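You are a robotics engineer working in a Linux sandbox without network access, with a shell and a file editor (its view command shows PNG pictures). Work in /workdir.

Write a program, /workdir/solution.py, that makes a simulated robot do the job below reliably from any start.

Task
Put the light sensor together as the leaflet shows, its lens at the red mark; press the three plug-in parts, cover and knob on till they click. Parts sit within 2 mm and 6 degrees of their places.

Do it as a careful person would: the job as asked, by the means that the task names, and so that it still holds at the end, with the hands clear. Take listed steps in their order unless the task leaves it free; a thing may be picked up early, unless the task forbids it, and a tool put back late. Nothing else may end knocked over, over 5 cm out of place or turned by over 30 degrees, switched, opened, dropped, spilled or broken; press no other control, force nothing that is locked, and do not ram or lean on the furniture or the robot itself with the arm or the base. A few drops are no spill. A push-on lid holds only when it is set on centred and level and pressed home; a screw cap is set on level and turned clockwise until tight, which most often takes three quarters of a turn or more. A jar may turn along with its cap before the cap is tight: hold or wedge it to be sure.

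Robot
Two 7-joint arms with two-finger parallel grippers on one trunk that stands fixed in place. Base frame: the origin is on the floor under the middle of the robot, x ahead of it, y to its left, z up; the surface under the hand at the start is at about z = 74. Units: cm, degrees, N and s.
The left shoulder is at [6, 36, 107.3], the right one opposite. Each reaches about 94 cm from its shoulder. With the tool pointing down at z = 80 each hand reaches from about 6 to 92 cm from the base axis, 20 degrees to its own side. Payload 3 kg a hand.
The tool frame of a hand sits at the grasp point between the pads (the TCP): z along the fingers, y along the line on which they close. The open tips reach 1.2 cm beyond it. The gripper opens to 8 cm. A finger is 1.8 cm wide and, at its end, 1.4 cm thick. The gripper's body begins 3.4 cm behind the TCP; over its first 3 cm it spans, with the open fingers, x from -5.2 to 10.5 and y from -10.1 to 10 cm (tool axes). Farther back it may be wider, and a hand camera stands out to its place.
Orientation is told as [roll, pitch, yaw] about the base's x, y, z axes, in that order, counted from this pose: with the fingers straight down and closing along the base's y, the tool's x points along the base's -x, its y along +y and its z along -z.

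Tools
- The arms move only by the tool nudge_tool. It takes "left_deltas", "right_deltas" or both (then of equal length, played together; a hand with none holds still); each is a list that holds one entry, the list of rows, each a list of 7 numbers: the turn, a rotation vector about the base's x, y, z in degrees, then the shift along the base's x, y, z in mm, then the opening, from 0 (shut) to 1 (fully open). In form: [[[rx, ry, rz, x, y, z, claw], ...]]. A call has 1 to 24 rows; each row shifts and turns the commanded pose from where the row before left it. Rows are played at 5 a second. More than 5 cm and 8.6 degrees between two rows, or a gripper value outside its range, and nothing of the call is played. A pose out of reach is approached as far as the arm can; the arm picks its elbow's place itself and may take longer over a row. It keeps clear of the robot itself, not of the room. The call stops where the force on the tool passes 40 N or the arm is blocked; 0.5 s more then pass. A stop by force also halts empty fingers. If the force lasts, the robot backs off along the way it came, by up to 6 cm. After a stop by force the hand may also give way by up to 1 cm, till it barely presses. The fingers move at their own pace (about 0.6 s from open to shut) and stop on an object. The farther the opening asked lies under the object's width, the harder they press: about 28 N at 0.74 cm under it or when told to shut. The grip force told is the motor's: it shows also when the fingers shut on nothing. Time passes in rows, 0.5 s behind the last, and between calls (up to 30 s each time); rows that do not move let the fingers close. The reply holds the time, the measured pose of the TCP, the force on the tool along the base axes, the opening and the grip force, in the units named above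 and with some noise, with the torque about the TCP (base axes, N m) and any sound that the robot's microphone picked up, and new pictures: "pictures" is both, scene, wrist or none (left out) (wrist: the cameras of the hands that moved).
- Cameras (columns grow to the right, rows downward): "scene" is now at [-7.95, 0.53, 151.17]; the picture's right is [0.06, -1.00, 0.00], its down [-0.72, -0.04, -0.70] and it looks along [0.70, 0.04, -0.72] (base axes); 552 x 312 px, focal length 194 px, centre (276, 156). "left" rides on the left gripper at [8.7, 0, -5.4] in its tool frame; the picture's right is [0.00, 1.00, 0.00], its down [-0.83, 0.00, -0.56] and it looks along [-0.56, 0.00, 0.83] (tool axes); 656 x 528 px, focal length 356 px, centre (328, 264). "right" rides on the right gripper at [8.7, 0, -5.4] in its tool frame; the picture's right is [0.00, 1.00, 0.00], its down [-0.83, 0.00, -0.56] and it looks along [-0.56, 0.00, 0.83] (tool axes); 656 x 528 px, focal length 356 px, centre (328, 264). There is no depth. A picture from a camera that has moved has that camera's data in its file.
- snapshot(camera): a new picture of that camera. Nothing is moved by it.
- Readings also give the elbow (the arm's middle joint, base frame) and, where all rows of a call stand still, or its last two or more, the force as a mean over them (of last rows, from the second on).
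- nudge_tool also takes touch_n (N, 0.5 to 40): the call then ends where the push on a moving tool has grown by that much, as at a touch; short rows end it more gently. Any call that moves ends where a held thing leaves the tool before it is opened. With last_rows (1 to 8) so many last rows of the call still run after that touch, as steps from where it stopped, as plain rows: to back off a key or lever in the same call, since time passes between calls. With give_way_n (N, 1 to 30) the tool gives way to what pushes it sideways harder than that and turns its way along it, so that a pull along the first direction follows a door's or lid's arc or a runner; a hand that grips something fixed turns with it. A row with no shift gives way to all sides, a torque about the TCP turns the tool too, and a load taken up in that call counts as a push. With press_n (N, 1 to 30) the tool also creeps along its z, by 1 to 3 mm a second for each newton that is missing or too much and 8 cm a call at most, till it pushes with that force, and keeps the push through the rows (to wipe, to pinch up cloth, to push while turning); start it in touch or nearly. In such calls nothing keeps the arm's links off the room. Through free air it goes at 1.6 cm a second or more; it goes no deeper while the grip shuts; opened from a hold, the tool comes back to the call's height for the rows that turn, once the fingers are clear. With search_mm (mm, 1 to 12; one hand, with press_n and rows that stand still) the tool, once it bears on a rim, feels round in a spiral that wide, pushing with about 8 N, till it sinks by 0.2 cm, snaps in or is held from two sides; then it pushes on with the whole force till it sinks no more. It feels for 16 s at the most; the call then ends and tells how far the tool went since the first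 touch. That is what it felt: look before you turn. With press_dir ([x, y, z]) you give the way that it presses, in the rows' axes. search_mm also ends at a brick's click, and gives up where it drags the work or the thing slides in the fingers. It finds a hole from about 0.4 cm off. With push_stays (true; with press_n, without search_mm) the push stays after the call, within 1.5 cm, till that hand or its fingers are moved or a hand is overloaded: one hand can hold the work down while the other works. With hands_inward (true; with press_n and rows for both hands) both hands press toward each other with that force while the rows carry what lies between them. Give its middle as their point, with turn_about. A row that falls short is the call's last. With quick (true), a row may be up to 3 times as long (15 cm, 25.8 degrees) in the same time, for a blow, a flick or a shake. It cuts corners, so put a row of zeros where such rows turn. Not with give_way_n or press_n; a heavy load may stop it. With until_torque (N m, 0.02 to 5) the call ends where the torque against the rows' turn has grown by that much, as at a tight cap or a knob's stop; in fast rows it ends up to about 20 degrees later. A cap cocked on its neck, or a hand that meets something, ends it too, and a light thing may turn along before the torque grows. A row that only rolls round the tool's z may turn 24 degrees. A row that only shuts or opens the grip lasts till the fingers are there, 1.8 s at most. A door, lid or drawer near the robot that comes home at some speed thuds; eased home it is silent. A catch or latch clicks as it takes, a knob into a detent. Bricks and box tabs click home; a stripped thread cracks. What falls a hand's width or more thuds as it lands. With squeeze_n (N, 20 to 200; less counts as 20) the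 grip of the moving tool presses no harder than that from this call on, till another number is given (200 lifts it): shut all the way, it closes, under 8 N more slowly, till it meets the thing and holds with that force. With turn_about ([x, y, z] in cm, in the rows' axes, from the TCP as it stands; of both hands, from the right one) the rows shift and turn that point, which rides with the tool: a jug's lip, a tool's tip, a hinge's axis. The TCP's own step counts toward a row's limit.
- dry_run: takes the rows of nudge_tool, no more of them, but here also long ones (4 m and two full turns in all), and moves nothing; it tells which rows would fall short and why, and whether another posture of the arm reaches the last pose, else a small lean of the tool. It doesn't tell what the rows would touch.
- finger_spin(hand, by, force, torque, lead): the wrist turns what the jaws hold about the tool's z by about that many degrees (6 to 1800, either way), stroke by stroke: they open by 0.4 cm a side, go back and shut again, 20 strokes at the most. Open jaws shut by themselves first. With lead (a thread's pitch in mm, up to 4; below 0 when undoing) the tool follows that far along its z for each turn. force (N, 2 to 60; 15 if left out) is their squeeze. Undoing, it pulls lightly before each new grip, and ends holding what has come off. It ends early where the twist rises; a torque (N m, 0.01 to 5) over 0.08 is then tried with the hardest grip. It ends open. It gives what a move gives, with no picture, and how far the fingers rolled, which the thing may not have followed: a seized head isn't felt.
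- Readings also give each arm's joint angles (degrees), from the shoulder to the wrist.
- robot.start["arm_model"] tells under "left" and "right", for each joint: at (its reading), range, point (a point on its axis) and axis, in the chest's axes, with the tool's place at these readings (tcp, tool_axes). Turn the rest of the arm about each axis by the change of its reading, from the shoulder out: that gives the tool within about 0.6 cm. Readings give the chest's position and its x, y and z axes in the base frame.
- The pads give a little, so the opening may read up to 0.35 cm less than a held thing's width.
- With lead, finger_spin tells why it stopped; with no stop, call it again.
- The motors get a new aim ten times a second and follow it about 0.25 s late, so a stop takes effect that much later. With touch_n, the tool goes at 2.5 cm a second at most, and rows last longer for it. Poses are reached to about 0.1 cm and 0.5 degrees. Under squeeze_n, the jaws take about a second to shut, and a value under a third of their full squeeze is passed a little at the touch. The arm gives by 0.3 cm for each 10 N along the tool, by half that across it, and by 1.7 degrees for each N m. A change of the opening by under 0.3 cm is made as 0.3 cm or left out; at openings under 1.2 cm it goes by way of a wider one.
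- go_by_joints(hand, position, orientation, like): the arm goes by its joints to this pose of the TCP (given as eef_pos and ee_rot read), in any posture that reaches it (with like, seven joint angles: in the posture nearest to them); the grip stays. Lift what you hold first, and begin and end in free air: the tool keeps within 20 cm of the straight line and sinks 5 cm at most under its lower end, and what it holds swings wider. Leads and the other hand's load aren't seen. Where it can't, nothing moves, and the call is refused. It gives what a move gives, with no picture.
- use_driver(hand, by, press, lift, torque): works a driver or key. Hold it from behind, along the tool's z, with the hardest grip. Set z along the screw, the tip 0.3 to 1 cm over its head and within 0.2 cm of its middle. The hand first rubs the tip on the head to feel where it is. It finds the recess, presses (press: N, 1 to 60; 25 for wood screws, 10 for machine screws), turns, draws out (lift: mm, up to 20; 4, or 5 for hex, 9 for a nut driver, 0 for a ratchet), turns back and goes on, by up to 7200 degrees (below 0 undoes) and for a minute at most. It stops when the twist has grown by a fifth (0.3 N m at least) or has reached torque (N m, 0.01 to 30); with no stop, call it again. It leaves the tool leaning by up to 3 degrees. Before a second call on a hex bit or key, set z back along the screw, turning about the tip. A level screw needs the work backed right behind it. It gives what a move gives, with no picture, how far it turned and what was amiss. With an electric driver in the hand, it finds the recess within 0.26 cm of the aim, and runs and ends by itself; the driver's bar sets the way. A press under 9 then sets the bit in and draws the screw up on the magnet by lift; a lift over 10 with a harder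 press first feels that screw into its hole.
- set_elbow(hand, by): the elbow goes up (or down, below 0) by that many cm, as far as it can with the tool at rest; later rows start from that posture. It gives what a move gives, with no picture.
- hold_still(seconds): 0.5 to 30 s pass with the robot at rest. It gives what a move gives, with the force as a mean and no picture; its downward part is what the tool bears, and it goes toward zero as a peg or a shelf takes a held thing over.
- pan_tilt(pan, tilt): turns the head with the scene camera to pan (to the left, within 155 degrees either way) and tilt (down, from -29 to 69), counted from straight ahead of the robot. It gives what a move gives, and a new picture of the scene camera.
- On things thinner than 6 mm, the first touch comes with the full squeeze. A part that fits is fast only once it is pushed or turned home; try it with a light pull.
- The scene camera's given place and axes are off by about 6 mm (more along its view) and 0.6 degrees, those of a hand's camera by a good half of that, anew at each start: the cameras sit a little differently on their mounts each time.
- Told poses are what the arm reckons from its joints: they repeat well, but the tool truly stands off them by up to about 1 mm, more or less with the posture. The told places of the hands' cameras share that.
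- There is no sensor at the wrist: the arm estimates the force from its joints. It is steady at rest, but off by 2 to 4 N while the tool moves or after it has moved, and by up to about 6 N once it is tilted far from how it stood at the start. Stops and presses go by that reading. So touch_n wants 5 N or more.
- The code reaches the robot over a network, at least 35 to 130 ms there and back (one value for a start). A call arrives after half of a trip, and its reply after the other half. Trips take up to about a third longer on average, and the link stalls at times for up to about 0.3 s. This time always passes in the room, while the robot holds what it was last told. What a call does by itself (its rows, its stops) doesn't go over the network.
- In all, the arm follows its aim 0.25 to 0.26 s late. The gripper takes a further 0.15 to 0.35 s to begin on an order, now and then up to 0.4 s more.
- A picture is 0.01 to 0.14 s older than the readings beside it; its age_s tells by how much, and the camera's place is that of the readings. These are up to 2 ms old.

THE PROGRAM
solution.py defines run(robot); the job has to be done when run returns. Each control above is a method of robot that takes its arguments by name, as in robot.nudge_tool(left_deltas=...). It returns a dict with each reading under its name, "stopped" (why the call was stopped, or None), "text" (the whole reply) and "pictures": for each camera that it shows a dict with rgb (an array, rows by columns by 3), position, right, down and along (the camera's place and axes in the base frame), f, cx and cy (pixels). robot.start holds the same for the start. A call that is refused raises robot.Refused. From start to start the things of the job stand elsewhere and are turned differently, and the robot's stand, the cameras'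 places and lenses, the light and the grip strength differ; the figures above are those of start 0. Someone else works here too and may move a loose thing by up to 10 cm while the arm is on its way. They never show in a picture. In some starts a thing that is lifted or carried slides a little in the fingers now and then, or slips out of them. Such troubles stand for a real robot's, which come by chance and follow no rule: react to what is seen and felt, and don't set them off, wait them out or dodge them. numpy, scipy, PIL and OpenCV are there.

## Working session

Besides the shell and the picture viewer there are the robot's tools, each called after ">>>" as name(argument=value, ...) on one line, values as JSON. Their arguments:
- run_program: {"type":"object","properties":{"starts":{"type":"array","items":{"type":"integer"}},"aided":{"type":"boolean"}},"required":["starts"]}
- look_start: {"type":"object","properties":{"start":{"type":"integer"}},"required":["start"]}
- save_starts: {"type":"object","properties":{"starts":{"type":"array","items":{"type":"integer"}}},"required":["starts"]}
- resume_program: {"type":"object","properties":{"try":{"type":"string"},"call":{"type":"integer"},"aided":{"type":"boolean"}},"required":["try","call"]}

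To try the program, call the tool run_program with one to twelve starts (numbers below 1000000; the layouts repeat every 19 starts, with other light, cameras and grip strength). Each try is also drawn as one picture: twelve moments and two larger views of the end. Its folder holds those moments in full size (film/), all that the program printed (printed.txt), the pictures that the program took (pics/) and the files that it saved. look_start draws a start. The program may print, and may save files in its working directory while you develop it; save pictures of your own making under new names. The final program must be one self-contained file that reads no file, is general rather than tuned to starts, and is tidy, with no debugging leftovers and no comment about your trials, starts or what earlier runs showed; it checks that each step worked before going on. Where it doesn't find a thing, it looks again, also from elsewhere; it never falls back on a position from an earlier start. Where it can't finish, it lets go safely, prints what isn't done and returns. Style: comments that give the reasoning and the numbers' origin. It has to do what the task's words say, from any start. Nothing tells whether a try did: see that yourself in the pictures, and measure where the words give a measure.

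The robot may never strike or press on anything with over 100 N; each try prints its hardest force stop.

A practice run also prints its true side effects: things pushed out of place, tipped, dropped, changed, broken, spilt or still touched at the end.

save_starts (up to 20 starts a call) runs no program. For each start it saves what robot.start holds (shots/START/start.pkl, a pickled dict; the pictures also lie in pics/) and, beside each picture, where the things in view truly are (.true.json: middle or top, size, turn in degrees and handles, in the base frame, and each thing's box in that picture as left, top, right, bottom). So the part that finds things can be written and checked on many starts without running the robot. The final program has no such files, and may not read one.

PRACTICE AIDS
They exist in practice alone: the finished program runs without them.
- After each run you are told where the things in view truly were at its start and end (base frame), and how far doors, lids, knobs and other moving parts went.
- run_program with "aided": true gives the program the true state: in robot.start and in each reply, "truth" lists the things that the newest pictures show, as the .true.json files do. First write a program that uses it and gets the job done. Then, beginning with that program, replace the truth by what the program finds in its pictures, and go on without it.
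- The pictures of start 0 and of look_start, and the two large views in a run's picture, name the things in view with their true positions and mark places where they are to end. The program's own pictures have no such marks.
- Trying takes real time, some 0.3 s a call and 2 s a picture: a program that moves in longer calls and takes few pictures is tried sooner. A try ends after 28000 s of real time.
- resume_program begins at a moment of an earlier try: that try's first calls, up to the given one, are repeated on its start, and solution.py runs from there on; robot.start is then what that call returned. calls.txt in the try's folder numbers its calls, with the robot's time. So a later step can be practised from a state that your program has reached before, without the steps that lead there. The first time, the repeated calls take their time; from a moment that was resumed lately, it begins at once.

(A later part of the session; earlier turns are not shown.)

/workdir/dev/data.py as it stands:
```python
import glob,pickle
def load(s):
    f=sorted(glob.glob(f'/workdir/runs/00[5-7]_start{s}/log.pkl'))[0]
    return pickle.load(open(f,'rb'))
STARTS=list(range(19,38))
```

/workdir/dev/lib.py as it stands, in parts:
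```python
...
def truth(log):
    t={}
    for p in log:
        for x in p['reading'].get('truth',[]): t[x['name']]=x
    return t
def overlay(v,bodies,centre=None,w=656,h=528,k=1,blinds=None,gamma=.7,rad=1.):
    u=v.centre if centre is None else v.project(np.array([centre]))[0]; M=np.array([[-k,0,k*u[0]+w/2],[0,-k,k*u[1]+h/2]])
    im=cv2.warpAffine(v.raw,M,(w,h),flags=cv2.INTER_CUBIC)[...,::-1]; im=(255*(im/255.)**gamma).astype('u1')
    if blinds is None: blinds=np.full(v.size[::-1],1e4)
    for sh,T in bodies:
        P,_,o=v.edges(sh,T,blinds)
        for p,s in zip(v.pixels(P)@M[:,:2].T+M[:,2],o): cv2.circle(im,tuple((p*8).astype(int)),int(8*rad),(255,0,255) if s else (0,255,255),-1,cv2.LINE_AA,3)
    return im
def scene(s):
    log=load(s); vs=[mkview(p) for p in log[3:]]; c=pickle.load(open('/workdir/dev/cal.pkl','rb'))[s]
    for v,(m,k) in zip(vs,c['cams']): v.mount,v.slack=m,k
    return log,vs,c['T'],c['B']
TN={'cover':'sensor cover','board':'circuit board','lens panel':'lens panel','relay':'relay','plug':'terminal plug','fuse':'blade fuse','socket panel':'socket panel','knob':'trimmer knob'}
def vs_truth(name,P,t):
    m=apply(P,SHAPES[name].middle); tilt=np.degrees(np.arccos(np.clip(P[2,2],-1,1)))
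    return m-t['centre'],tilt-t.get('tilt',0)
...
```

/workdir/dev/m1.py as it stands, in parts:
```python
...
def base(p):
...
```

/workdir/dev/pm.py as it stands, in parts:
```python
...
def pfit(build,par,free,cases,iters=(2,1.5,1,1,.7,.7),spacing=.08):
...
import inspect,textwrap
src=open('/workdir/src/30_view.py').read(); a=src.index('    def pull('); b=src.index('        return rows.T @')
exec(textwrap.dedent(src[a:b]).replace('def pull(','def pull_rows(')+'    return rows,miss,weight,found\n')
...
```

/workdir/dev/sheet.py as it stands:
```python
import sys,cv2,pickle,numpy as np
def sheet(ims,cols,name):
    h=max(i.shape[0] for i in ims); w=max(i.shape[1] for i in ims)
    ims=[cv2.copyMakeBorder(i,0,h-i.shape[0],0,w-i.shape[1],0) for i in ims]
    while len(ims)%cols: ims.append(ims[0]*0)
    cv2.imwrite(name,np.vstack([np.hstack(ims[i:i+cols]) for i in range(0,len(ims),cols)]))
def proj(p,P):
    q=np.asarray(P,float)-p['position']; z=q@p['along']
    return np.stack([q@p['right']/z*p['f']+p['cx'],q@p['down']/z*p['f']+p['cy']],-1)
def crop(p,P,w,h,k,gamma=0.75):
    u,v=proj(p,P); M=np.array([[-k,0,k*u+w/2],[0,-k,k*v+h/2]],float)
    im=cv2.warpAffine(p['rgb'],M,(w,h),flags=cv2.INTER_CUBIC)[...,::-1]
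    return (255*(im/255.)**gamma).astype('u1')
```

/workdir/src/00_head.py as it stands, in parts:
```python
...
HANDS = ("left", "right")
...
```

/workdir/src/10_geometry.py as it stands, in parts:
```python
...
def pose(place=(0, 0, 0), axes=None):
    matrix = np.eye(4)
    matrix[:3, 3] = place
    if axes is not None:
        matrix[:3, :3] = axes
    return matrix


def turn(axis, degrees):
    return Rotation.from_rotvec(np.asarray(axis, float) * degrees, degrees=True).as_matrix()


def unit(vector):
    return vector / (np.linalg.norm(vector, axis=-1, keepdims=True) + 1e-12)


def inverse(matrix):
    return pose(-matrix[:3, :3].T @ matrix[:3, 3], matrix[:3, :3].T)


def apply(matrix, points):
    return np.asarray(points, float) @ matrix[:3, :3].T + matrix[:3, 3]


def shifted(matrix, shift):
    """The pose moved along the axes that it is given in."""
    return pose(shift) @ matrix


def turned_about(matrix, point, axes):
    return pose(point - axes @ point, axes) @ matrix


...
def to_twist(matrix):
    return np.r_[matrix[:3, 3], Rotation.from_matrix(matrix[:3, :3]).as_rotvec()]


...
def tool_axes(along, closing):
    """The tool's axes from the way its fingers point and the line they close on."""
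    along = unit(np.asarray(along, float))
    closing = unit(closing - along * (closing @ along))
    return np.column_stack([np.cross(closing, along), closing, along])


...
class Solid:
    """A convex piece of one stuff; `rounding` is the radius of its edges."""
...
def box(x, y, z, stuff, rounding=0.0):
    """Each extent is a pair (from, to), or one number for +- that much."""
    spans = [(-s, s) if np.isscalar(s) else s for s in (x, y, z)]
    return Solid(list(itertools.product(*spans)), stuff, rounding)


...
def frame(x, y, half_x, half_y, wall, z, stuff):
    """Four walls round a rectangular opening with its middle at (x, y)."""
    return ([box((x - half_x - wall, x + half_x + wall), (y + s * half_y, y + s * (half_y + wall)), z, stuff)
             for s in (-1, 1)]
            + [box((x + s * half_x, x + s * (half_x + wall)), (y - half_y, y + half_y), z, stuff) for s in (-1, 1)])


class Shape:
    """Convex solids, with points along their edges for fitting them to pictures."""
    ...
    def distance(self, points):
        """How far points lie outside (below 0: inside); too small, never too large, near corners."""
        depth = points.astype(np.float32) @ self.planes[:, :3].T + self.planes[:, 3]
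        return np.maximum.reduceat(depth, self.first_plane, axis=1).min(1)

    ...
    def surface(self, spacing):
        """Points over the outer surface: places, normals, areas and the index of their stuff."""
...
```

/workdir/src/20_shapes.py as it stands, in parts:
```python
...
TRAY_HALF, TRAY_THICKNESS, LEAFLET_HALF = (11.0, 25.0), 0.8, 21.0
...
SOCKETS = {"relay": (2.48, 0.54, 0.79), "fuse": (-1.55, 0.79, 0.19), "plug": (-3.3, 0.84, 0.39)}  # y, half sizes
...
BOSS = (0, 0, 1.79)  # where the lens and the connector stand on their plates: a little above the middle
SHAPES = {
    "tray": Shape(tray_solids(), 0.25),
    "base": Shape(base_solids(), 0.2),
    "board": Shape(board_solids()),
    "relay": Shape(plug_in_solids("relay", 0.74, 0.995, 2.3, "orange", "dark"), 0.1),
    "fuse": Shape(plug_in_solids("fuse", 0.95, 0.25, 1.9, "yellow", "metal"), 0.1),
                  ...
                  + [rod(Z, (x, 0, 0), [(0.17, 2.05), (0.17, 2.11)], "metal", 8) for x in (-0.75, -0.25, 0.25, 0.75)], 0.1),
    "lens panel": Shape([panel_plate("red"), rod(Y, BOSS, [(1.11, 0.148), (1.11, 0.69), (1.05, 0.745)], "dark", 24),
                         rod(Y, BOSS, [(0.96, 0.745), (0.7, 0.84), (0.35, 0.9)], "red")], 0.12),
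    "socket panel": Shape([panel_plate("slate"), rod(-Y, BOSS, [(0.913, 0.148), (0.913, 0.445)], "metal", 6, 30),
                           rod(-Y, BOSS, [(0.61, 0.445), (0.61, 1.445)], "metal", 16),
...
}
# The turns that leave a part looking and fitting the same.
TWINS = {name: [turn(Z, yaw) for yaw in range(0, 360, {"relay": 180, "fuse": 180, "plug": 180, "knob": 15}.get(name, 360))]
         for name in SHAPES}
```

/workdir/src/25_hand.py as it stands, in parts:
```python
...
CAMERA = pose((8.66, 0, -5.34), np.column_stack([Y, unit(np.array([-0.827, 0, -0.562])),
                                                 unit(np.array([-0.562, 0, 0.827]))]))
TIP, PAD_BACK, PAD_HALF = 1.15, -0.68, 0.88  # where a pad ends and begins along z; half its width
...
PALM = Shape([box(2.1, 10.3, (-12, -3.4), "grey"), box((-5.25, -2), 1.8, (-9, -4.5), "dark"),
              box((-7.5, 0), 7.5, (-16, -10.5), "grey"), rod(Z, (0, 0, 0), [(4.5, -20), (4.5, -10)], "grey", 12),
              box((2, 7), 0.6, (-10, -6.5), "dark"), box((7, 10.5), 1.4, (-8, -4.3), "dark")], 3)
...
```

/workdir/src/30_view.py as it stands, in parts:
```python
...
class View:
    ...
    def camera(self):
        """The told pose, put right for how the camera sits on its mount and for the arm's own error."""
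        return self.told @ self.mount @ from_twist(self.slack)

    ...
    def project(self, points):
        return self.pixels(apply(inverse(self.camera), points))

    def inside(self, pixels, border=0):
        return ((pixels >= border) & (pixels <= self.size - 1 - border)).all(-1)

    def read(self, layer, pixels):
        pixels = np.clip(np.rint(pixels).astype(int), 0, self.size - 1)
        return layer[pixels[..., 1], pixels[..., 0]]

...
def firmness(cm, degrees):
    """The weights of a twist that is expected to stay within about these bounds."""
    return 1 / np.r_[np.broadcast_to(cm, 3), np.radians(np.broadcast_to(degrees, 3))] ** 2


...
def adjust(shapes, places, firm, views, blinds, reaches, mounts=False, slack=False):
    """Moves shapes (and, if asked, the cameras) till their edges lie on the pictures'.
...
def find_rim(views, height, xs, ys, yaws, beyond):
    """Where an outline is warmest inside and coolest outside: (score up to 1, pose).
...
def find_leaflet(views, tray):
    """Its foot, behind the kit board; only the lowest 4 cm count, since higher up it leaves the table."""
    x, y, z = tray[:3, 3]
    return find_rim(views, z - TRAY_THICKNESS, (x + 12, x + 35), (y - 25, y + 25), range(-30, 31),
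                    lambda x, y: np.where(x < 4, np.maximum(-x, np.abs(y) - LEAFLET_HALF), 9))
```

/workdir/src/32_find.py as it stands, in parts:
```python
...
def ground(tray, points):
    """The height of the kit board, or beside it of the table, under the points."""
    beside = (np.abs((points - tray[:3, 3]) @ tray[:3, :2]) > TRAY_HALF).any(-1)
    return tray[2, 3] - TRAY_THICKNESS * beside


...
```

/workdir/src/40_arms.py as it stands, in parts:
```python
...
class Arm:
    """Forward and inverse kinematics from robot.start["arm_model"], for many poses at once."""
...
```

View /workdir/v/b.png

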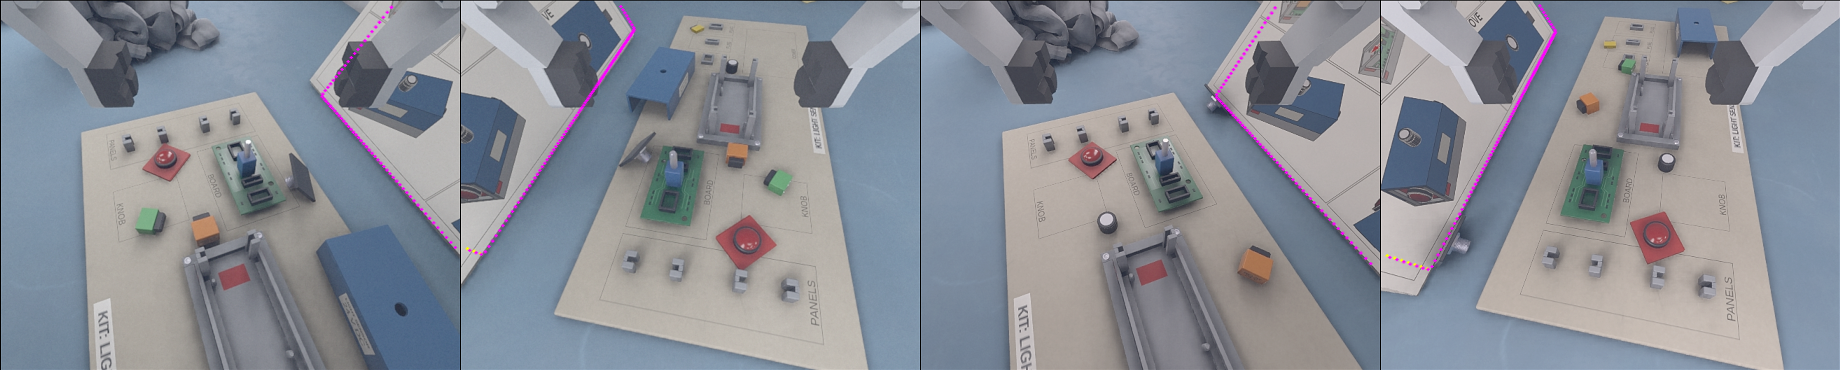

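```bash
cd /workdir; python - <<'E'
p='src/20_shapes.py'; s=open(p).read()
s=s.replace('''# The turns that leave a part looking''','''# The leaflet's card leans back from its foot. Only that foot is measured, so the card is taken wider than it is.
LEAFLET = Shape([Solid([(x, s * (LEAFLET_HALF + 4), z) for s in SIGNS
                        for x, z in ((-0.3, 0), (13.7, 26.5), (19.3, 26.5), (19.3, 0))], "print")], 5)
LEAFLET_FOOT = Shape([Solid([(x, s * 17, z) for s in SIGNS for x, z in ((0, 0), (0.02, 0.05), (0.1, 0))], "print")], 0.5)
# Other things lie on the table well to the sides of the kit board; the hands stay above this guess at them.
BYSTANDERS = Shape([box(40, (s * 35, s * 70), (-1, 9), "print") for s in SIGNS], 20)
# The leaflet's order, and where each part goes in the base's axes.
SEATS = {"board": (0, 0, 0.75), **{name: (0, y, 0.91) for name, (y, _, _) in SOCKETS.items()},
         "lens panel": (0, 5.005, 0.25), "socket panel": (0, -5.005, 0.25), "cover": (0, 0, 1.35), "knob": (0, 0, 4.1)}
# The turns that leave a part looking''')
open(p,'w').write(s)
p='src/30_view.py'; s=open(p).read()
s=s.replace('''    return find_rim(views, z - TRAY_THICKNESS, (x + 12, x + 35), (y - 25, y + 25), range(-30, 31),
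                    lambda x, y: np.where(x < 4, np.maximum(-x, np.abs(y) - LEAFLET_HALF), 9))
''','''    score, foot = find_rim(views, z - TRAY_THICKNESS, (x + 12, x + 35), (y - 25, y + 25), range(-30, 31),
                           lambda x, y: np.where(x < 4, np.maximum(-x, np.abs(y) - LEAFLET_HALF), 9))
    blinds = [view.blinds([(SHAPES["tray"], tray)]) for view in views]
    firm = firmness((1, 0.1, 0.02), (0.1, 0.1, 2))
    return score, adjust([LEAFLET_FOOT], [foot], [firm], views, blinds, (6, 6, 4, 3, 2, 1.5, 1))[0][0]
''')
open(p,'w').write(s)
E
cat > src/42_relief.py <<'E'


# --------------------------------------------------------------------------
# Room for the hands. They always come from above, so a map of heights will do.
# --------------------------------------------------------------------------

class Relief:
    """How high the bodies stand over a square of the table, `half` cm each way from `middle`."""

    def __init__(self, bodies, table, middle, half, cell):
        self.corner, self.cell, self.count = np.array(middle[:2]) - half, cell, int(2 * half / cell)
        self.heights, self.maps = np.full((self.count, self.count), table, np.float32), {}
        for shape, place in bodies:
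            for solid in shape.solids:
                for face, normal in zip(solid.faces, solid.planes[:, :3] @ place[:3, :3].T):
                    if normal[2] > 0.01:
                        self._draw_face(apply(place, face), normal)

    def _draw_face(self, rim, normal):
        cells = (rim[:, :2] - self.corner) / self.cell
        (i0, j0), (i1, j1) = np.clip([cells.min(0), cells.max(0) + 2], 0, self.count).astype(int)
        if i1 > i0 and j1 > j0:
            mask = np.zeros((i1 - i0, j1 - j0), np.uint8)
            cv2.fillConvexPoly(mask, np.rint((cells - (i0, j0))[:, ::-1] * 16).astype(np.int32), 1, shift=4)
            along = normal[0] * (np.arange(i0, i1)[:, None] - cells[0, 0]) + normal[1] * (np.arange(j0, j1) - cells[0, 1])
            heights = np.minimum(rim[0, 2] - along * self.cell / normal[2], rim[:, 2].max())
            self.heights[i0:i1, j0:j1] = np.maximum(self.heights[i0:i1, j0:j1], heights * mask)

    def under(self, points, margin=0.0):
        """The greatest height within `margin` of each point."""
        if margin not in self.maps:
            size = 2 * int(round(margin / self.cell)) + 1
            self.maps[margin] = cv2.dilate(self.heights, cv2.getStructuringElement(cv2.MORPH_ELLIPSE, (size, size)))
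        i, j = (np.clip(((points[..., k] - np.float32(self.corner[k])) / self.cell + 0.5).astype(np.int32),
                        0, self.count - 1) for k in (0, 1))
        return self.maps[margin].take(i * self.count + j)

    def lift(self, points, margin):
        """How far each set of points has to rise to be clear (below 0: how far it may sink)."""
        return (self.under(points, margin) - points[..., 2]).max(-1)


def skin(shape, spacing):
    """Points all over a shape, its corners first."""
    return np.vstack([shape.corners, shape.edge_points, shape.surface(spacing)[0]]).astype(np.float32)


def carried(poses, points):
    """The same points, or a set of its own, for each of many poses."""
    poses = poses.astype(np.float32)
    return points @ poses[:, :3, :3].transpose(0, 2, 1) + poses[:, None, :3, 3]


# The room that a finger passes through on its way in along the tool's z, with y counted from the pad's face.
PAD_THICKNESS = 1.45
SWEEP = Shape([box(PAD_HALF, (0, PAD_THICKNESS), (PAD_BACK, TIP), "dark"),
               Solid([(s * half, y, z) for z, half, outer in ((PAD_BACK, 0.93, 1.55), (-1.76, 1.0, 2.25), (-3.4, 1.05, 2.6))
                      for s in SIGNS for y in (0, outer)], "grey")], 0.25)
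SWEEP_SKIN, PALM_SKIN = skin(SWEEP, 0.45), skin(Shape(PALM.solids, 1.5), 2.2)


def finger_points(widths, gaps, points=SWEEP_SKIN):
    """For each width, points of the room that both fingers need to open from it by the gap on each side."""
    points = np.tile(points, (len(widths), 1, 1))
    points[..., 1] += np.c_[widths] / 2 + np.reshape(gaps, (-1, 1)) * np.minimum(points[..., 1] / PAD_THICKNESS, 1)
    return np.hstack([points, points * np.float32([1, -1, 1])])


def finger_distance(points, widths, gaps):
    """How far the nearest of each set of points (in the tool's axes) lies from that room."""
    folded = points.copy()
    folded[..., 1] = np.abs(points[..., 1]) - np.c_[widths] / 2
    folded[..., 1] -= np.clip(folded[..., 1] - PAD_THICKNESS / 2, 0, np.reshape(gaps, (-1, 1)))
    folded = folded.reshape(-1, 3).T
    distances = [(s.planes[:, :3].astype(np.float32) @ folded + s.planes[:, 3:].astype(np.float32)).max(0) for s in SWEEP.solids]
    return np.minimum(*distances).reshape(points.shape[:2]).min(1)
E
cat > src/44_grasps.py <<'E'


# --------------------------------------------------------------------------
# Grasps. A clamp is a pair of opposite faces; a grasp is a pose of the tool
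# on it, in the part's own axes.
# --------------------------------------------------------------------------

def flats(middle, half, closings):
    """The clamps of a box: their axes (y across the two faces) and their half sizes along these."""
    turns = [tool_axes(Z if name != "z" else X, np.eye(3)["xyz".index(name)]) for name in closings]
    return [(pose(middle, axes), np.abs(axes.T) @ half) for axes in turns]


def rounds(middle, axis, radius, half_length, step):
    """The clamps of a cylinder. It touches along a line, which counts as 0.6 cm wide so that it lies well on the pad."""
    return [(pose(middle, turn(axis, angle) @ tool_axes(axis, X)), np.array([0.3, radius, half_length]))
            for angle in range(0, 180, step)]


def plug_in_clamps(name):
    body, foot = (solid.corners.max(0) for solid in SHAPES[name].solids[:2])
    return (flats((0, 0, (body[2] + foot[2]) / 2), body - Z * (body[2] + foot[2]) / 2, "xy")
            + flats((0, 0, 0.36), foot - Z * 0.36, "xy") + flats((0, 0, body[2] / 2), (*foot[:2] - 0.05, body[2] / 2), "z"))


PLATE_CLAMPS = flats((0, 0, 1.8), (1.94, 0.148, 1.66), "xy") + flats((0, 0, 1.73), (1.9, 0.12, 1.73), "z")
CLAMPS = {
    "board": flats((0, 0, 1.26), (0.7, 0.7, 1.1), "xy") + flats((0, 0, 0.08), (2.2, 4.3, 0.08), "x"),
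    **{name: plug_in_clamps(name) for name in SOCKETS},
    "lens panel": PLATE_CLAMPS + rounds(BOSS + 0.43 * Y, Y, 1.11, 0.28, 15),
    "socket panel": PLATE_CLAMPS + rounds(BOSS - 0.95 * Y, Y, 0.61, 0.5, 30) + flats(BOSS - 0.65 * Y, (0.4, 0.8, 0.4), "y"),
    "cover": flats((0, 0, 1.335), (2.6, 5.5, 1.335), "x"),
    "knob": rounds((0, 0, 0.6), Z, 0.81, 0.6, 15) + flats((0, 0, 0.655), (0.55, 0.55, 0.655), "z"),
}
# `way` numbers the tool's orientations; `gap` is how far each finger opens beyond the width;
# `twin` says which of TWINS the part is seated as; `short` how far the hand has to stop short of its aim.
GRASP = np.dtype([("tool", float, (4, 4)), ("clamp", float, (4, 4)), ("half", float, 3), ("width", float), ("way", int),
                  ("gap", float), ("twin", int), ("short", float), ("cost", float)])
# The part of a pad that is trusted to hold, in cells of 0.1 cm.
PAD = np.array([(x, 0, z) for x in np.arange(-0.75, 0.8, 0.1) for z in np.arange(TIP - 0.12, -0.6, -0.1)], np.float32)


def inverses(poses):
    return np.linalg.inv(poses)


def backed(tools, distances):
    """Tool poses drawn back along their own z."""
    tools = tools.copy()
    tools[..., :3, 3] -= tools[..., :3, 2] * np.asarray(distances)[..., None]
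    return tools


def grip_cost(name, grasps):
    """Low for a wide patch of pad on the faces, near the part's middle; infinite for too small a patch."""
    local = carried(inverses(grasps["clamp"]) @ grasps["tool"], PAD)[..., ::2]
    cover = np.clip((grasps["half"][:, None, ::2] - np.abs(local)) / 0.1 + 0.5, 0, 1).prod(-1)
    area = cover.sum(1) * 0.01 + 1e-6
    patch = carried(grasps["tool"], (cover @ PAD * 0.01 / area[:, None])[:, None].astype(np.float32))[:, 0]
    lever = np.linalg.norm(patch - SHAPES[name].middle, axis=1)
    return np.where(area > 0.1, 0.2 / area + 0.02 * lever ** 2, np.inf), patch


@functools.cache
def all_grasps(name):
    """Each clamp from every side, 15 degrees apart, at several depths and offsets, where the part itself leaves room."""
    shape, found = SHAPES[name], []
    points = np.vstack([shape.corners, shape.surface(max(0.2, shape.radius / 14))[0]]).astype(np.float32)
    for way, ((clamp, half), angle) in enumerate(itertools.product(CLAMPS[name], range(0, 360, 15))):
        axes = turn(Y, angle)
        wide, _, deep = np.abs(axes.T) @ half
        places = [(aside, 0, depth - deep - TIP) for aside in np.linspace(-1, 1, 17) * (wide + 0.55)
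                  for depth in (0.45, 0.55, 0.65, 0.8, 1.0, 1.3, 1.65) if depth < 2 * deep + 0.5]
        grasps = np.zeros(len(places), GRASP)
        grasps["tool"] = clamp @ pose(axes=axes)
        grasps["tool"][:, :3, 3] += np.array(places) @ grasps["tool"][0, :3, :3].T
        grasps["clamp"], grasps["half"], grasps["width"], grasps["way"] = clamp, half, 2 * half[1], 2 * way
        local = apply(inverse(clamp @ pose(axes=axes)), points)
        beside = local[np.abs(local[:, 1]) > half[1] + 0.04]
        x, z = (beside[:, k] - np.array(places)[:, k:k + 1] for k in (0, 2))
        free = ~((np.abs(x) < PAD_HALF + 0.08) & (z < TIP + 0.04)).any(1)
        found.append(grasps[free & (local[:, 2].min() - np.array(places)[:, 2] > -3.1)])
    grasps = np.concatenate(found)
    grasps["cost"] = grip_cost(name, grasps)[0]
    return grasps[np.isfinite(grasps["cost"])]


def either_way_round(grasps):
    """The fingers fit the same with the camera on the other side."""
    other = grasps.copy()
    other["tool"], other["way"] = other["tool"] @ pose(axes=turn(Z, 180)), other["way"] + 1
    return np.concatenate([grasps, other])


def cheapest(grasps, count):
    """The best so many for each way of the tool, best first."""
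    grasps = grasps[np.isfinite(grasps["cost"])]
    grasps = grasps[np.argsort(grasps["cost"], kind="stable")]
    order = np.argsort(grasps["way"], kind="stable")
    ways = grasps["way"][order]
    return grasps[np.sort(order[np.arange(len(ways)) - np.searchsorted(ways, ways) < count])]
E
cat > src/46_plan.py <<'E'


# --------------------------------------------------------------------------
# Planning: which hand takes a part how, and whether the other hand has to
# take it over before it can go into its seat
# --------------------------------------------------------------------------

# Ever tighter ways for the fingers: the gap beside the part, the margin from other things, and what that costs.
SQUEEZES = ((0.5, 0.3, 0), (0.35, 0.15, 0.15), (0.22, 0.1, 0.4), (0.15, 0.05, 0.9))
MOST_TILT = 52        # degrees; beyond this the wrist comes down on the table
PALM_MARGIN = 0.75    # the palm's points lie about twice this far apart
HANDOVER_GAP = 0.35
# A panel may be let go this far above its seat: its slots guide it the rest of the way.
EARLY = {"lens panel": 1.7, "socket panel": 1.7}


def other_hand(hand):
    return HANDS[1 - HANDS.index(hand)]


def side_of(hand):
    return Y if hand == "left" else -Y


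def tilts(tools):
    return np.degrees(np.arccos(np.clip(-tools[..., 2, 2], -1, 1)))


class Route(NamedTuple):
    cost: float
    hand: str                   # takes the part from where it lies, or holds it already
    grasp: np.void
    final: np.void = None       # the grasp that seats it: the same hand's, or with a meeting the other's
    meeting: np.ndarray = None  # where the part is when it changes hands


class Room:
    """The free room among some bodies: coarse over the whole table, fine about one spot."""

    def __init__(self, kit, bodies, spot=None):
        self.kit = kit
        self.coarse = Relief(bodies, kit.table, kit.tray[:3, 3], 50, 0.25)
        self.fine = None if spot is None else Relief(bodies, kit.table, spot, 11, 0.05)

    def palm_lift(self, tools):
        return self.coarse.lift(carried(tools, PALM_SKIN), PALM_MARGIN) + 0.3

    def finger_lift(self, tools, widths, gap, margin):
        return self.fine.lift(carried(tools, finger_points(widths, gap)), margin)

    def hand_lift(self, tools, opening, load=None):
        """For moves through the air, where the coarse map will do; `load` are points that ride with the tool."""
        points = [PALM_SKIN, finger_points([opening], 0, SWEEP_SKIN[::3])[0]] + ([] if load is None else [load])
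        return self.coarse.lift(carried(tools, np.vstack(points).astype(np.float32)), 2 * PALM_MARGIN)


class Planner:
    def __init__(self, kit, arms):
        self.kit, self.arms = kit, arms

    def postures(self, hand, tools, now=None):
        """The arm's postures and their costs, infinite also where it would touch the leaflet or the table."""
        joints, costs = self.arms[hand].postures(tools, now)
        centres, radii = self.arms[hand].balls(joints)
        gaps = LEAFLET.distance(apply(inverse(self.kit.leaflet), centres.reshape(-1, 3))).reshape(centres.shape[:2])
        clear = (np.minimum(gaps, centres[..., 2] - self.kit.table - 2) > radii).all(1)
        return joints, np.where(clear, costs, np.inf)

    def with_arm(self, hand, grasps, tools):
        """The grasps that this arm reaches, with its cost added; one solution serves for each way of the tool."""
        if len(grasps):
            _, first, which = np.unique(tools[:, :3, :3].reshape(-1, 9).round(2) + 0.0, axis=0,
                                        return_index=True, return_inverse=True)
            grasps = grasps.copy()
            grasps["cost"] += 0.3 * self.postures(hand, tools[first])[1][which.ravel()]
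        return grasps[np.isfinite(grasps["cost"])]

    def picks(self, name, place, bodies):
        """The grasps by which a part can be taken from where it lies, each as deep as the things round it allow."""
        room, grasps = Room(self.kit, bodies, apply(place, SHAPES[name].middle)), all_grasps(name)
        grasps = grasps[tilts(place @ grasps["tool"]) < MOST_TILT]
        best = grasps.copy()
        best["cost"], todo = np.inf, np.arange(len(grasps))
        for gap, margin, penalty in SQUEEZES:
            todo = todo[best["cost"][todo] > grasps["cost"][todo] + penalty]
            tried = grasps[todo]
            for _ in range(2):  # backing off along a leaning tool brings other things under it
                tools = place @ tried["tool"]
                lift = room.finger_lift(tools, tried["width"], gap, margin)
                back = np.maximum(lift + 0.02, 0) / -tools[:, 2, 2]
                tried["tool"], tried["short"] = backed(tried["tool"], back), tried["short"] + back
            tried["gap"] = gap
            tried["cost"] = np.where(lift < 0.05, grip_cost(name, tried)[0] + penalty, np.inf)
            better = tried["cost"] < best["cost"][todo]
            best[todo[better]] = tried[better]
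        _, first = np.unique(best["tool"][:, :3].reshape(-1, 12).round(2) + 0.0, axis=0, return_index=True)
        best = either_way_round(cheapest(best[first], 40))
        tools = place @ best["tool"]
        best["cost"] += 0.4 * (tilts(tools) / 45) ** 2
        return best[room.palm_lift(tools) < 0]

    def finals(self, name, grasps, room):
        """Of the grasps, those that leave room at the seat, for each way round that the part may go in."""
        seats = np.array([self.kit.seat(name) @ pose(axes=twin) for twin in TWINS[name][::max(1, len(TWINS[name]) // 12)]])
        grasps = grasps[tilts(seats[0] @ grasps["tool"]) < MOST_TILT]
        # The push that seats it should pass through the pads, or the part turns between them.
        lever = np.linalg.norm(grip_cost(name, grasps)[1][:, :2], axis=1)
        grasps["cost"] += 0.6 * (tilts(seats[0] @ grasps["tool"]) / 45) ** 2 + (0.3 if name in EARLY else 2) * lever ** 2
        found = []
        for twin, seat in enumerate(seats):
            tried, tools = grasps.copy(), seat @ grasps["tool"]
            extra, palm = np.full(len(grasps), np.inf), room.palm_lift(tools)
            for gap, margin, penalty in SQUEEZES[1:]:
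                short = np.maximum(palm, room.finger_lift(tools, grasps["width"], gap, margin) + 0.08).clip(0)
                cost = np.where(short <= EARLY.get(name, 0), penalty + 0.1 * short, np.inf)
                better = cost < extra
                extra[better], tried["gap"][better], tried["short"][better] = cost[better], gap, short[better]
            tried["cost"], tried["twin"] = tried["cost"] + extra, twin * len(TWINS[name]) // len(seats)
            found.append(tried[np.isfinite(extra)])
        return np.concatenate(found)

    def seat_tools(self, name, finals):
        twins = np.array([pose(axes=twin) for twin in TWINS[name]])
        return self.kit.seat(name) @ twins[finals["twin"]] @ finals["tool"]

    def route(self, name, holds, bodies):
        """The cheapest way to the seat from `holds`: for each hand, the grasps that it can have the part by."""
        room, routes = Room(self.kit, bodies, self.kit.seat(name)[:3, 3]), []
        for hand, grasps in holds.items():
            finals = self.finals(name, cheapest(grasps, 12), room)
            finals = finals[np.argsort(finals["cost"])[:400]]
            finals = self.with_arm(hand, finals, self.seat_tools(name, finals))
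            if len(finals):
                final = finals[finals["cost"].argmin()]
                routes.append(Route(final["cost"], hand, grasps[(grasps["tool"] == final["tool"]).all((1, 2))][0], final))
        if not routes or min(route.cost for route in routes) > HANDOVER_COST + 0.8:
            finals = all_grasps(name)
            finals = finals[(tilts(self.kit.seat(name) @ finals["tool"]) < 35)
                            & (np.linalg.norm(grip_cost(name, finals)[1][:, :2], axis=1) < 0.15 + np.abs(
                                finals["clamp"][:, 1, 3]))]
            finals = self.finals(name, either_way_round(finals), room)
            for hand, grasps in holds.items():
                takes = self.with_arm(other_hand(hand), finals, self.seat_tools(name, finals))
                takes = takes[np.argsort(takes["cost"])]
                takes = takes[np.sort(np.unique(takes["tool"].reshape(-1, 16), axis=0, return_index=True)[1])]
                routes += self.handovers(hand, grasps, cheapest(takes, 10), room, min([r.cost for r in routes] + [9]))
        return min(routes, key=lambda route: route.cost, default=None)

    def handovers(self, hand, gives, takes, room, bound):
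        """Routes cheaper than `bound` on which the other hand's fingers find room beside this hand's."""
        i, j = np.nonzero(gives["tool"][:, :3, 2] @ takes["tool"][:, :3, 2].T < 0.3)  # else the palms meet
        costs = gives["cost"][i] + takes["cost"][j] + HANDOVER_COST
        order, routes, meetings = np.argsort(costs), [], {}
        for chunk in np.array_split(order, len(order) // 3000 + 1):
            chunk = chunk[costs[chunk] < bound - 0.2]
            for points in (SWEEP_SKIN[:8], SWEEP_SKIN):
                give, take = gives[i[chunk]], takes[j[chunk]]
                apart = fingers_apart(give, take, points)
                chunk, apart = chunk[apart > 0.09], apart[apart > 0.09]
            totals = costs[chunk] + 0.06 / (apart - 0.04)
            for total, k in sorted(zip(totals, chunk)):
                give, take = gives[i[k]], takes[j[k]]
                if total < bound - 0.1 and len(meetings) < 60:
                    if (give["way"], take["way"]) not in meetings:
                        meetings[give["way"], take["way"]] = self.meeting(hand, give, take, room)
                    cost, place = meetings[give["way"], take["way"]]
                    if total + cost < bound:
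                        bound = total + cost
                        routes.append(Route(bound, hand, give, take, place))
        return routes

    def meeting(self, hand, give, take, room):
        """Where the part changes hands, and the cost: low over the free table before the kit, each arm on its own side."""
        tools = np.array([give["tool"], take["tool"]])
        for one, two in ((0, 1), (1, 0)):
            points = np.vstack([PALM_SKIN, finger_points([(give, take)[one]["width"]], HANDOVER_GAP)[0]])
            if PALM.distance(apply(inverse(tools[two]) @ tools[one], points)).min() < 0.6:
                return np.inf, None
        across = unit(tools[0, :3, 2] - tools[1, :3, 2])
        aligned = Rotation.align_vectors([-side_of(hand)], [across])[0].as_matrix()
        spot = np.array([self.kit.tray[0, 3] - TRAY_HALF[0] - 5, 0, self.kit.table])
        places = np.array([pose(spot, turn(Z, yaw) @ turn(X, roll) @ turn(Y, pitch) @ aligned)
                           for yaw, roll in ((0, 0), (-30, 0), (30, 0), (0, -20), (0, 20)) for pitch in range(0, 360, 30)])
        lifts = np.maximum(*(room.hand_lift(places @ tool, 8) for tool in tools)) + 2
        places[:, 2, 3] += lifts
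        places = places[np.argsort(lifts)[:24]]
        costs, balls = 0.02 * np.sort(lifts)[:24], []
        for arm, tool in zip((hand, other_hand(hand)), tools):
            joints, cost = self.postures(arm, places @ tool)
            costs += 0.3 * cost
            balls.append(self.arms[arm].balls(joints))
        (ours, radii), (theirs, _) = balls
        gaps = np.linalg.norm(ours[:, :, None] - theirs[:, None], axis=-1) - radii - radii[:, None]
        costs[gaps.min((1, 2)) < 1] = np.inf
        return costs.min(), places[costs.argmin()]


HANDOVER_COST = 0.6


def fingers_apart(gives, takes, points):
    """For each pair of grasps, the least distance between the two hands' fingers."""
    if not len(gives):
        return np.zeros(0)
    theirs = carried(inverses(takes["tool"]) @ gives["tool"], finger_points(gives["width"], HANDOVER_GAP, points))
    return finger_distance(theirs, takes["width"], HANDOVER_GAP)
E
cat > dev/p1.py <<'E'
exec(open('/workdir/dev/lib.py').read())
class K:
    def seat(self,name): return self.base@pose(SEATS[name])
def desc(name,g,P=None):
    c=g['clamp'][:3,1]; t=g['tool']; ar=.2/max(1e-3,grip_cost(name,np.array([g]))[0][0])
    return f"{'xyz'[np.abs(c).argmax()]}{g['width']:.1f} a{ar:.2f} g{g['gap']:.2f}"+(f" t{tilts(P@t):.0f}" if P is not None else '')
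verbose=len(sys.argv)>1 and sys.argv[1]=='v'
for s in [int(a) for a in sys.argv[1+verbose:]] or STARTS:
    log,vs,T,B=scene(s); tr=truth(log); found=pickle.load(open(f'dev/found{s}.pkl','rb'))
    k=K(); k.tray,k.base,k.table=T,B,T[2,3]-.8; k.leaflet=find_leaflet(vs,T)[1]
    st=log[0]['reading']; pl=Planner(k,{h:Arm(st,h) for h in HANDS}); line=f'{s}'
    for n in list(found):
        if np.linalg.norm(vs_truth(n,found[n],tr[TN[n]])[0])>.4: del found[n]
    for name in SEATS:
        if name in found:
            t0=time.time(); P=found.pop(name)
            bodies=[(SHAPES['tray'],T),(SHAPES['base'],B),(LEAFLET,k.leaflet),(BYSTANDERS,T)]+[(SHAPES[n],p) for n,p in found.items()]
            g=pl.picks(name,P,bodies); t1=time.time(); holds={h:pl.with_arm(h,g,P@g['tool']) for h in HANDS}; t2=time.time()
            r=pl.route(name,holds,bodies); t3=time.time()
            if verbose: print(s,name,len(g),[len(x) for x in holds.values()],r and (round(r.cost,2),r.hand,desc(name,r.grasp,P),desc(name,r.final,k.seat(name)),round(r.final['short'],2),None if r.meeting is None else (r.meeting[2,3]-k.table).round()),f'{t1-t0:.1f} {t2-t1:.1f} {t3-t2:.1f}',flush=True)
            line+=f" {name[:3]}:"+(f"{r.cost:.1f}{'' if r.meeting is None else 'H'}" if r else f"--({min([x['cost'].min() if len(x) else 99 for x in holds.values()]):.1f})")
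        found[name]=k.seat(name)
    print(line,flush=True)
E
OMP_NUM_THREADS=1 python dev/p1.py v 19 21
```

```text
19 board 869 [831, 389] (np.float64(0.26), 'left', 'x1.4 a2.08 g0.50 t0', 'x1.4 a2.08 g0.35 t0', np.float64(0.0), None) 0.4 0.1 0.2
19 relay 216 [198, 107] (np.float64(1.72), 'left', 'y2.0 a0.92 g0.50 t15', 'x1.5 a0.72 g0.35 t0', np.float64(0.0), np.float64(8.0)) 0.6 0.1 2.4
19 fuse 65 [12, 65] (np.float64(4.39), 'right', 'x1.9 a0.10 g0.35 t1', 'x1.9 a0.34 g0.35 t15', np.float64(0.0), np.float64(7.0)) 0.7 0.1 0.8
19 plug 548 [37, 520] (np.float64(2.33), 'right', 'x2.0 a0.31 g0.50 t0', 'x2.0 a0.48 g0.35 t15', np.float64(0.0), np.float64(7.0)) 0.6 0.1 1.3
19 lens panel 128 [27, 94] (np.float64(2.47), 'right', 'x2.2 a0.23 g0.50 t0', 'y0.3 a0.53 g0.35 t0', np.float64(0.03), np.float64(7.0)) 0.9 0.1 0.8
19 socket panel 384 [384, 148] (np.float64(1.1), 'left', 'x3.9 a0.34 g0.50 t26', 'x3.9 a0.34 g0.35 t15', np.float64(1.56), None) 1.1 0.1 0.1
19 cover 312 [160, 312] (np.float64(0.37), 'right', 'x5.2 a2.36 g0.50 t0', 'x5.2 a2.36 g0.35 t0', np.float64(0.0), None) 0.1 0.1 0.1
19 boa:0.3 rel:1.7H fus:4.4H plu:2.3H len:2.5H soc:1.1 cov:0.4
21 board 257 [257, 39] (np.float64(0.29), 'left', 'y1.4 a1.69 g0.50 t0', 'y1.4 a1.69 g0.35 t0', np.float64(0.0), None) 0.2 0.1 0.1
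21 relay 110 [110, 69] None 0.2 0.1 0.5
21 fuse 36 [18, 36] None 0.4 0.1 0.6
21 plug 392 [39, 392] (np.float64(2.11), 'right', 'x2.0 a0.43 g0.50 t16', 'x2.0 a0.48 g0.35 t15', np.float64(0.0), np.float64(6.0)) 0.4 0.1 1.1
21 lens panel 661 [661, 633] (np.float64(1.89), 'left', 'x3.9 a0.41 g0.50 t0', 'y0.3 a0.53 g0.35 t0', np.float64(0.03), np.float64(6.0)) 0.4 0.4 1.2
21 socket panel 376 [376, 289] (np.float64(1.17), 'left', 'x3.9 a0.36 g0.50 t26', 'x3.9 a0.36 g0.35 t15', np.float64(1.62), None) 0.5 0.1 0.1
21 cover 312 [236, 312] (np.float64(0.25), 'left', 'x5.2 a2.36 g0.50 t0', 'x5.2 a2.36 g0.35 t0', np.float64(0.0), None) 0.1 0.1 0.2
21 knob 736 [229, 736] (np.float64(0.52), 'right', 'y1.6 a0.56 g0.50 t0', 'y1.6 a0.56 g0.35 t0', np.float64(0.0), None) 2.8 0.2 1.0
21 boa:0.3 rel:--(0.2) fus:--(0.9) plu:2.1H len:1.9H soc:1.2 cov:0.2 kno:0.5
```

```bash
cd /workdir; cat >> src/32_find.py <<'E'


def laid_flat(name, place, tray):
    """The pose made level and set on the ground if it is nearly so, which is surer than any fit; else None."""
    k = np.abs(place[2, :3]).argmax()
    up = place[:3, k] * np.sign(place[2, k])
    middle = apply(place, SHAPES[name].middle)
    level = turned_about(place, middle, Rotation.align_vectors([Z], [up])[0].as_matrix())
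    corners = apply(level, SHAPES[name].corners)
    drop = (corners[:, 2] - ground(tray, corners)).min()
    return shifted(level, -Z * drop) if up[2] > np.cos(np.radians(4)) and abs(drop) < 0.15 else None
E
python - <<'E'
p='dev/p1.py'; s=open(p).read()
s=s.replace("del found[n]\n","del found[n]\n        elif (f:=laid_flat(n,found[n],T)) is not None: dz[n]=(apply(found[n],SHAPES[n].middle)-apply(f,SHAPES[n].middle))[2]; found[n]=f\n").replace("line=f'{s}'","line=f'{s}'; dz={}").replace("print(line,flush=True)","print(line,'|',' '.join(f'{n[:2]}{d*100:.0f}' for n,d in dz.items()),flush=True)").replace("round(r.cost,2)","f'{r.cost:.2f}'").replace("round(r.final['short'],2)","f\"{r.final['short']:.2f}\"").replace("(r.meeting[2,3]-k.table).round()","int(r.meeting[2,3]-k.table)")
open(p,'w').write(s)
E
cat > dev/par.sh <<'E'
export OMP_NUM_THREADS=1; (python $1 19 20 21 22 23 24 25 26 27 28 > /tmp/a.txt 2>&1 & python $1 29 30 31 32 33 34 35 36 37 > /tmp/b.txt 2>&1; wait); cat /tmp/a.txt /tmp/b.txt
E
bash dev/par.sh dev/p1.py
```

```text
19 boa:0.3 rel:1.7H fus:4.4H plu:2.3H len:2.5H soc:1.1 cov:0.4 | co2 le4 re6 pl2 fu6
20 boa:0.3 rel:1.7H fus:4.5H plu:2.1H len:2.4H soc:1.7H kno:0.5 | le4 re5 pl2 fu9 kn6
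21 boa:0.3 rel:--(0.2) fus:--(0.9) plu:2.2H len:2.3H soc:1.2 cov:0.2 kno:0.5 | bo7 co7 le4 re6 pl7 fu9 kn9
22 boa:0.3 rel:1.8H plu:2.5H len:2.2H soc:2.9H cov:0.4 kno:0.5 | co4 le6 re6 pl3 so5 kn6
23 boa:0.3 rel:--(0.1) fus:--(0.8) plu:2.2H len:1.7 soc:2.5H cov:0.3 kno:0.5 | bo12 co3 re3 pl6 fu3 so11 kn4
24 boa:0.3 rel:2.0H fus:--(99.0) plu:2.1H len:0.6 soc:0.4 cov:0.3 kno:0.5 | co8 le1 re5 pl5 fu8 so1 kn5
25 boa:0.3 rel:2.0H fus:5.2H plu:2.1H len:2.3H soc:--(99.0) cov:0.2 kno:3.7H | bo6 co7 le3 re7 pl4 fu7
26 boa:0.3 rel:--(0.2) fus:4.9H plu:2.3H len:0.6 soc:1.2 | re3 pl4 fu9
27 boa:0.3 rel:--(0.1) fus:4.3H plu:2.2H len:2.8H soc:1.7H cov:0.4 kno:0.5 | co3 le8 pl3 fu5 kn6
28 boa:0.3 rel:2.4H fus:5.2H plu:2.1H len:3.7H soc:1.2 cov:0.3 kno:0.5 | bo8 co4 le5 re6 pl2 fu8 kn6
29 boa:0.3 rel:1.7H fus:--(2.9) plu:2.4H len:2.3H soc:1.1 cov:0.3 kno:0.5 | bo10 co6 le8 re6 pl6 fu8 kn11
30 boa:0.3 rel:--(0.3) fus:4.4H plu:2.6H len:4.3H soc:2.9H cov:0.3 kno:0.5 | bo9 co0 le10 re6 pl6 fu4 kn5
31 boa:0.3 rel:1.7H fus:4.2H plu:--(99.0) len:2.2H soc:0.4 cov:0.3 kno:0.6 | co4 le5 re6 pl4 fu4 so5 kn5
32 boa:0.3 rel:2.9H fus:4.4H plu:2.1H len:0.6 soc:1.7H cov:0.3 kno:0.5 | co5 le10 re4 pl3 fu11 kn7
33 boa:0.4 rel:--(1.3) fus:--(0.7) plu:4.4H len:2.2H soc:1.1 cov:0.3 kno:0.5 | co1 le4 re1 pl-0 fu2 kn8
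34 boa:0.3 rel:--(0.5) fus:4.4H plu:3.9H len:3.7H soc:1.7H cov:0.3 | bo9 co5 le7 re8 pl6 fu7
35 boa:0.3 rel:2.1H fus:--(1.1) plu:--(2.9) len:2.3H soc:1.9 cov:0.3 kno:0.5 | co8 le7 re6 fu7 kn8
36 boa:0.3 rel:2.3H fus:4.3H plu:--(99.0) len:2.8H soc:1.2 cov:0.2 kno:0.5 | co4 le7 re6 pl6 fu7 kn8
37 boa:0.3 rel:1.8H fus:5.1H plu:2.4H len:2.0H soc:1.9H cov:0.4 kno:0.5 | co6 le6 re5 pl4 fu7 kn8
```

```bash
cd /workdir; cat dev/pm.py | head -50; cat > dev/a4.py <<'E'
exec(open('/workdir/dev/lib.py').read())
c=pickle.load(open('dev/cal.pkl','rb')); dg=np.r_[1,1,1,57.3,57.3,57.3]
print('T',np.mean([v['T'][2,3] for v in c.values()]),np.std([v['T'][2,3] for v in c.values()]),'B-T',np.mean([to_twist(inverse(v['T'])@v['B'])*dg for v in c.values()],0),np.std([to_twist(inverse(v['T'])@v['B'])*dg for v in c.values()],0))
M=np.array([to_twist(CAMERA@v['cams'][i][0]@inverse(CAMERA))*dg*0+np.r_[CAMERA[:3,:3]@v['cams'][i][0][:3,3],to_twist(v['cams'][i][0])[3:]*57.3] for v in c.values() for i in (0,-1)]); print(M.mean(0),M.std(0))
E
python dev/a4.py
```

```text
# parameter fit of a shape over several scenes
exec(open('/workdir/dev/lib.py').read())
def pfit(build,par,free,cases,iters=(2,1.5,1,1,.7,.7),spacing=.08):
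    par=dict(par); cases=[list(c) for c in cases]
    for reach in iters:
        sh=Shape(build(par),spacing); R=sh.edge_rows; ia,ib=R[:,0].astype(int),R[:,1].astype(int); D=[]
        for k in free:
            c=np.vstack([s.corners for s in build({**par,k:par[k]+1e-3})]); D.append((c[ia]+R[:,2:3]*(c[ib]-c[ia])-sh.edge_points)/1e-3)
        D=np.stack(D,2); from scipy.spatial import cKDTree; tree=cKDTree(sh.edge_points); nf=len(free); n=nf+6*len(cases); H=np.zeros((n,n)); g=np.zeros(n); sh_=np.zeros(2)
        for ci,(T,sights) in enumerate(cases):
            for v,bl,_ in sights:
                P,W,o=v.edges(sh,T,bl)
                if len(P)<4: continue
                L=inverse(v.camera)@T; idx=tree.query(apply(inverse(L),P))[1]
                rows,miss,wt,fo=pull_rows(v,P,W,o,reach); J=np.zeros((len(P),n)); J[:,:nf]=np.einsum('ni,nik->nk',rows[:,:3]@L[:3,:3],D[idx]); J[:,nf+6*ci:nf+6*ci+6]=rows@adjoint(L)
                H+=J.T@(J*wt[:,None]); g+=J.T@(wt*miss); sh_+=[fo.sum(),len(fo)]
        pr=np.r_[[100]*nf,np.tile(firmness(.3,10),len(cases))]; d=np.linalg.solve(H+np.diag(pr),g)
        for k,x in zip(free,d): par[k]+=x
        for ci,c in enumerate(cases): c[0]=c[0]@from_twist(d[nf+6*ci:nf+6*ci+6])
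    print(round(sh_[0]/sh_[1],3),' '.join(f'{k}={par[k]:.3f}' for k in free))
    return par,cases
import inspect,textwrap
src=open('/workdir/src/30_view.py').read(); a=src.index('    def pull('); b=src.index('        return rows.T @')
exec(textwrap.dedent(src[a:b]).replace('def pull(','def pull_rows(')+'    return rows,miss,weight,found\n')
def case(s,name,n=7):
    log,vs,T,B=scene(s); tr=truth(log); found=pickle.load(open(f'/workdir/dev/found{s}.pkl','rb')); fixed=[(SHAPES['tray'],T),(SHAPES['base'],B)]
    for v in vs: v.balance(fixed,None)
    t=tr[TN[name]]; S=Search(name,vs,fixed,T); S.focus(np.array(t['centre']),n)
    fits=S.look_alikes(found[name]); f=min(fits,key=lambda f:abs(vs_truth(name,f.place,t)[1])-f.outline*10)
    return f.place,S.sights
T 74.7932080544692 0.03413072122763124 B-T [ 0.003 -0.006  0.066  0.037 -0.127 -0.009] [0.002 0.004 0.005 0.017 0.04  0.007]
[ 0.102 -0.005 -0.137 -0.021 -0.026 -0.047] [0.292 0.228 0.304 0.206 0.201 0.234]
```

```bash
cd /workdir; cat > dev/m7.py <<'E'
exec(open('/workdir/dev/pm.py').read())
def build(p):
    s=[box((-p['x0'],p['x1']),p['y'],(p['bot'],p['top']),"tray")]+frame(0,0,p['nx'],p['ny'],p['nw'],(p['nb'],p['nt']),"grey")
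    for y,(_,hx,hy) in zip((-10.5,-15.8,-21.1),SOCKETS.values()): s+=frame(p['hx'],y,hx+p['hg'],hy+p['hg'],p['hw'],(p['hb'],p['ht']),"grey")
    for x,side in itertools.product((-4.0,4.5),SIGNS):
        s+=[box((x+side*i,x+side*p['po']),y,(p['hb'],p['pt']),"grey") for i,y in ((p['pi'],(20.5-p['py'],20.28)),(2.01,(20.28,20.72)),(p['pi'],(20.72,20.5+p['py'])))]
    return s+[box((p['r0'],p['r1']),(y-p['rw'],y+p['rw']),(p['hb'],p['rt']),"grey") for y in (p['ra'],p['rb'])]
par=dict(x0=11,x1=11,y=25,bot=-.85,top=-.05,nx=2.67,ny=5.57,nw=.78,nb=-.05,nt=.72,hx=4.5,hg=.03,hw=.28,hb=-.05,ht=.44,po=2.29,pt=1.33,pi=1.42,py=.66,r0=2.8,r1=6.2,rw=.25,rt=.75,ra=9.75,rb=15.25)
cases=[]
for s in (21,23,25,27,29,30,34):
    log,vs,T,B=scene(s); found=pickle.load(open(f'dev/found{s}.pkl','rb')); bod=[(SHAPES['base'],B)]+[(SHAPES[n],p) for n,p in found.items()]
    cases.append((shifted(T,Z*.066),[(v,v.blinds(bod),None) for v in vs]))
import builtins
_f=firmness; firmness=lambda a,b:_f(.001,.01)
pfit(build,par,list(par),cases,spacing=.2)
E
OMP_NUM_THREADS=1 python dev/m7.py
```

```text
0.763 x0=11.016 x1=10.999 y=25.037 bot=-0.159 top=-0.110 nx=2.683 ny=5.575 nw=0.774 nb=-0.015 nt=0.753 hx=4.515 hg=0.033 hw=0.271 hb=0.013 ht=0.462 po=2.288 pt=1.395 pi=1.424 py=0.652 r0=2.735 r1=6.292 rw=0.269 rt=0.746 ra=9.805 rb=15.236
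```

```bash
cd /workdir; cat > dev/a5.py <<'E'
exec(open('/workdir/dev/lib.py').read())
ims=[]
for s in (31,23,33):
    log,vs,T,B=scene(s); P=pickle.load(open(f'dev/found{s}.pkl','rb'))['cover']; c=apply(P,(0,0,1.3))
    for side in SIGNS:
        ok=[v for v in vs if v.inside(v.project(c[None]),50)[0]]
        v=max(ok,key=lambda v:side*unit(v.camera[:3,3]-c)@P[:3,0]-np.linalg.norm(v.camera[:3,3]-c)*.01)
        ims.append(overlay(v,[],c,400,260,np.linalg.norm(v.camera[:3,3]-c)/12))
sheet(ims,4,'v/b.png')
E
python dev/a5.py
```

```text
(no output)
```

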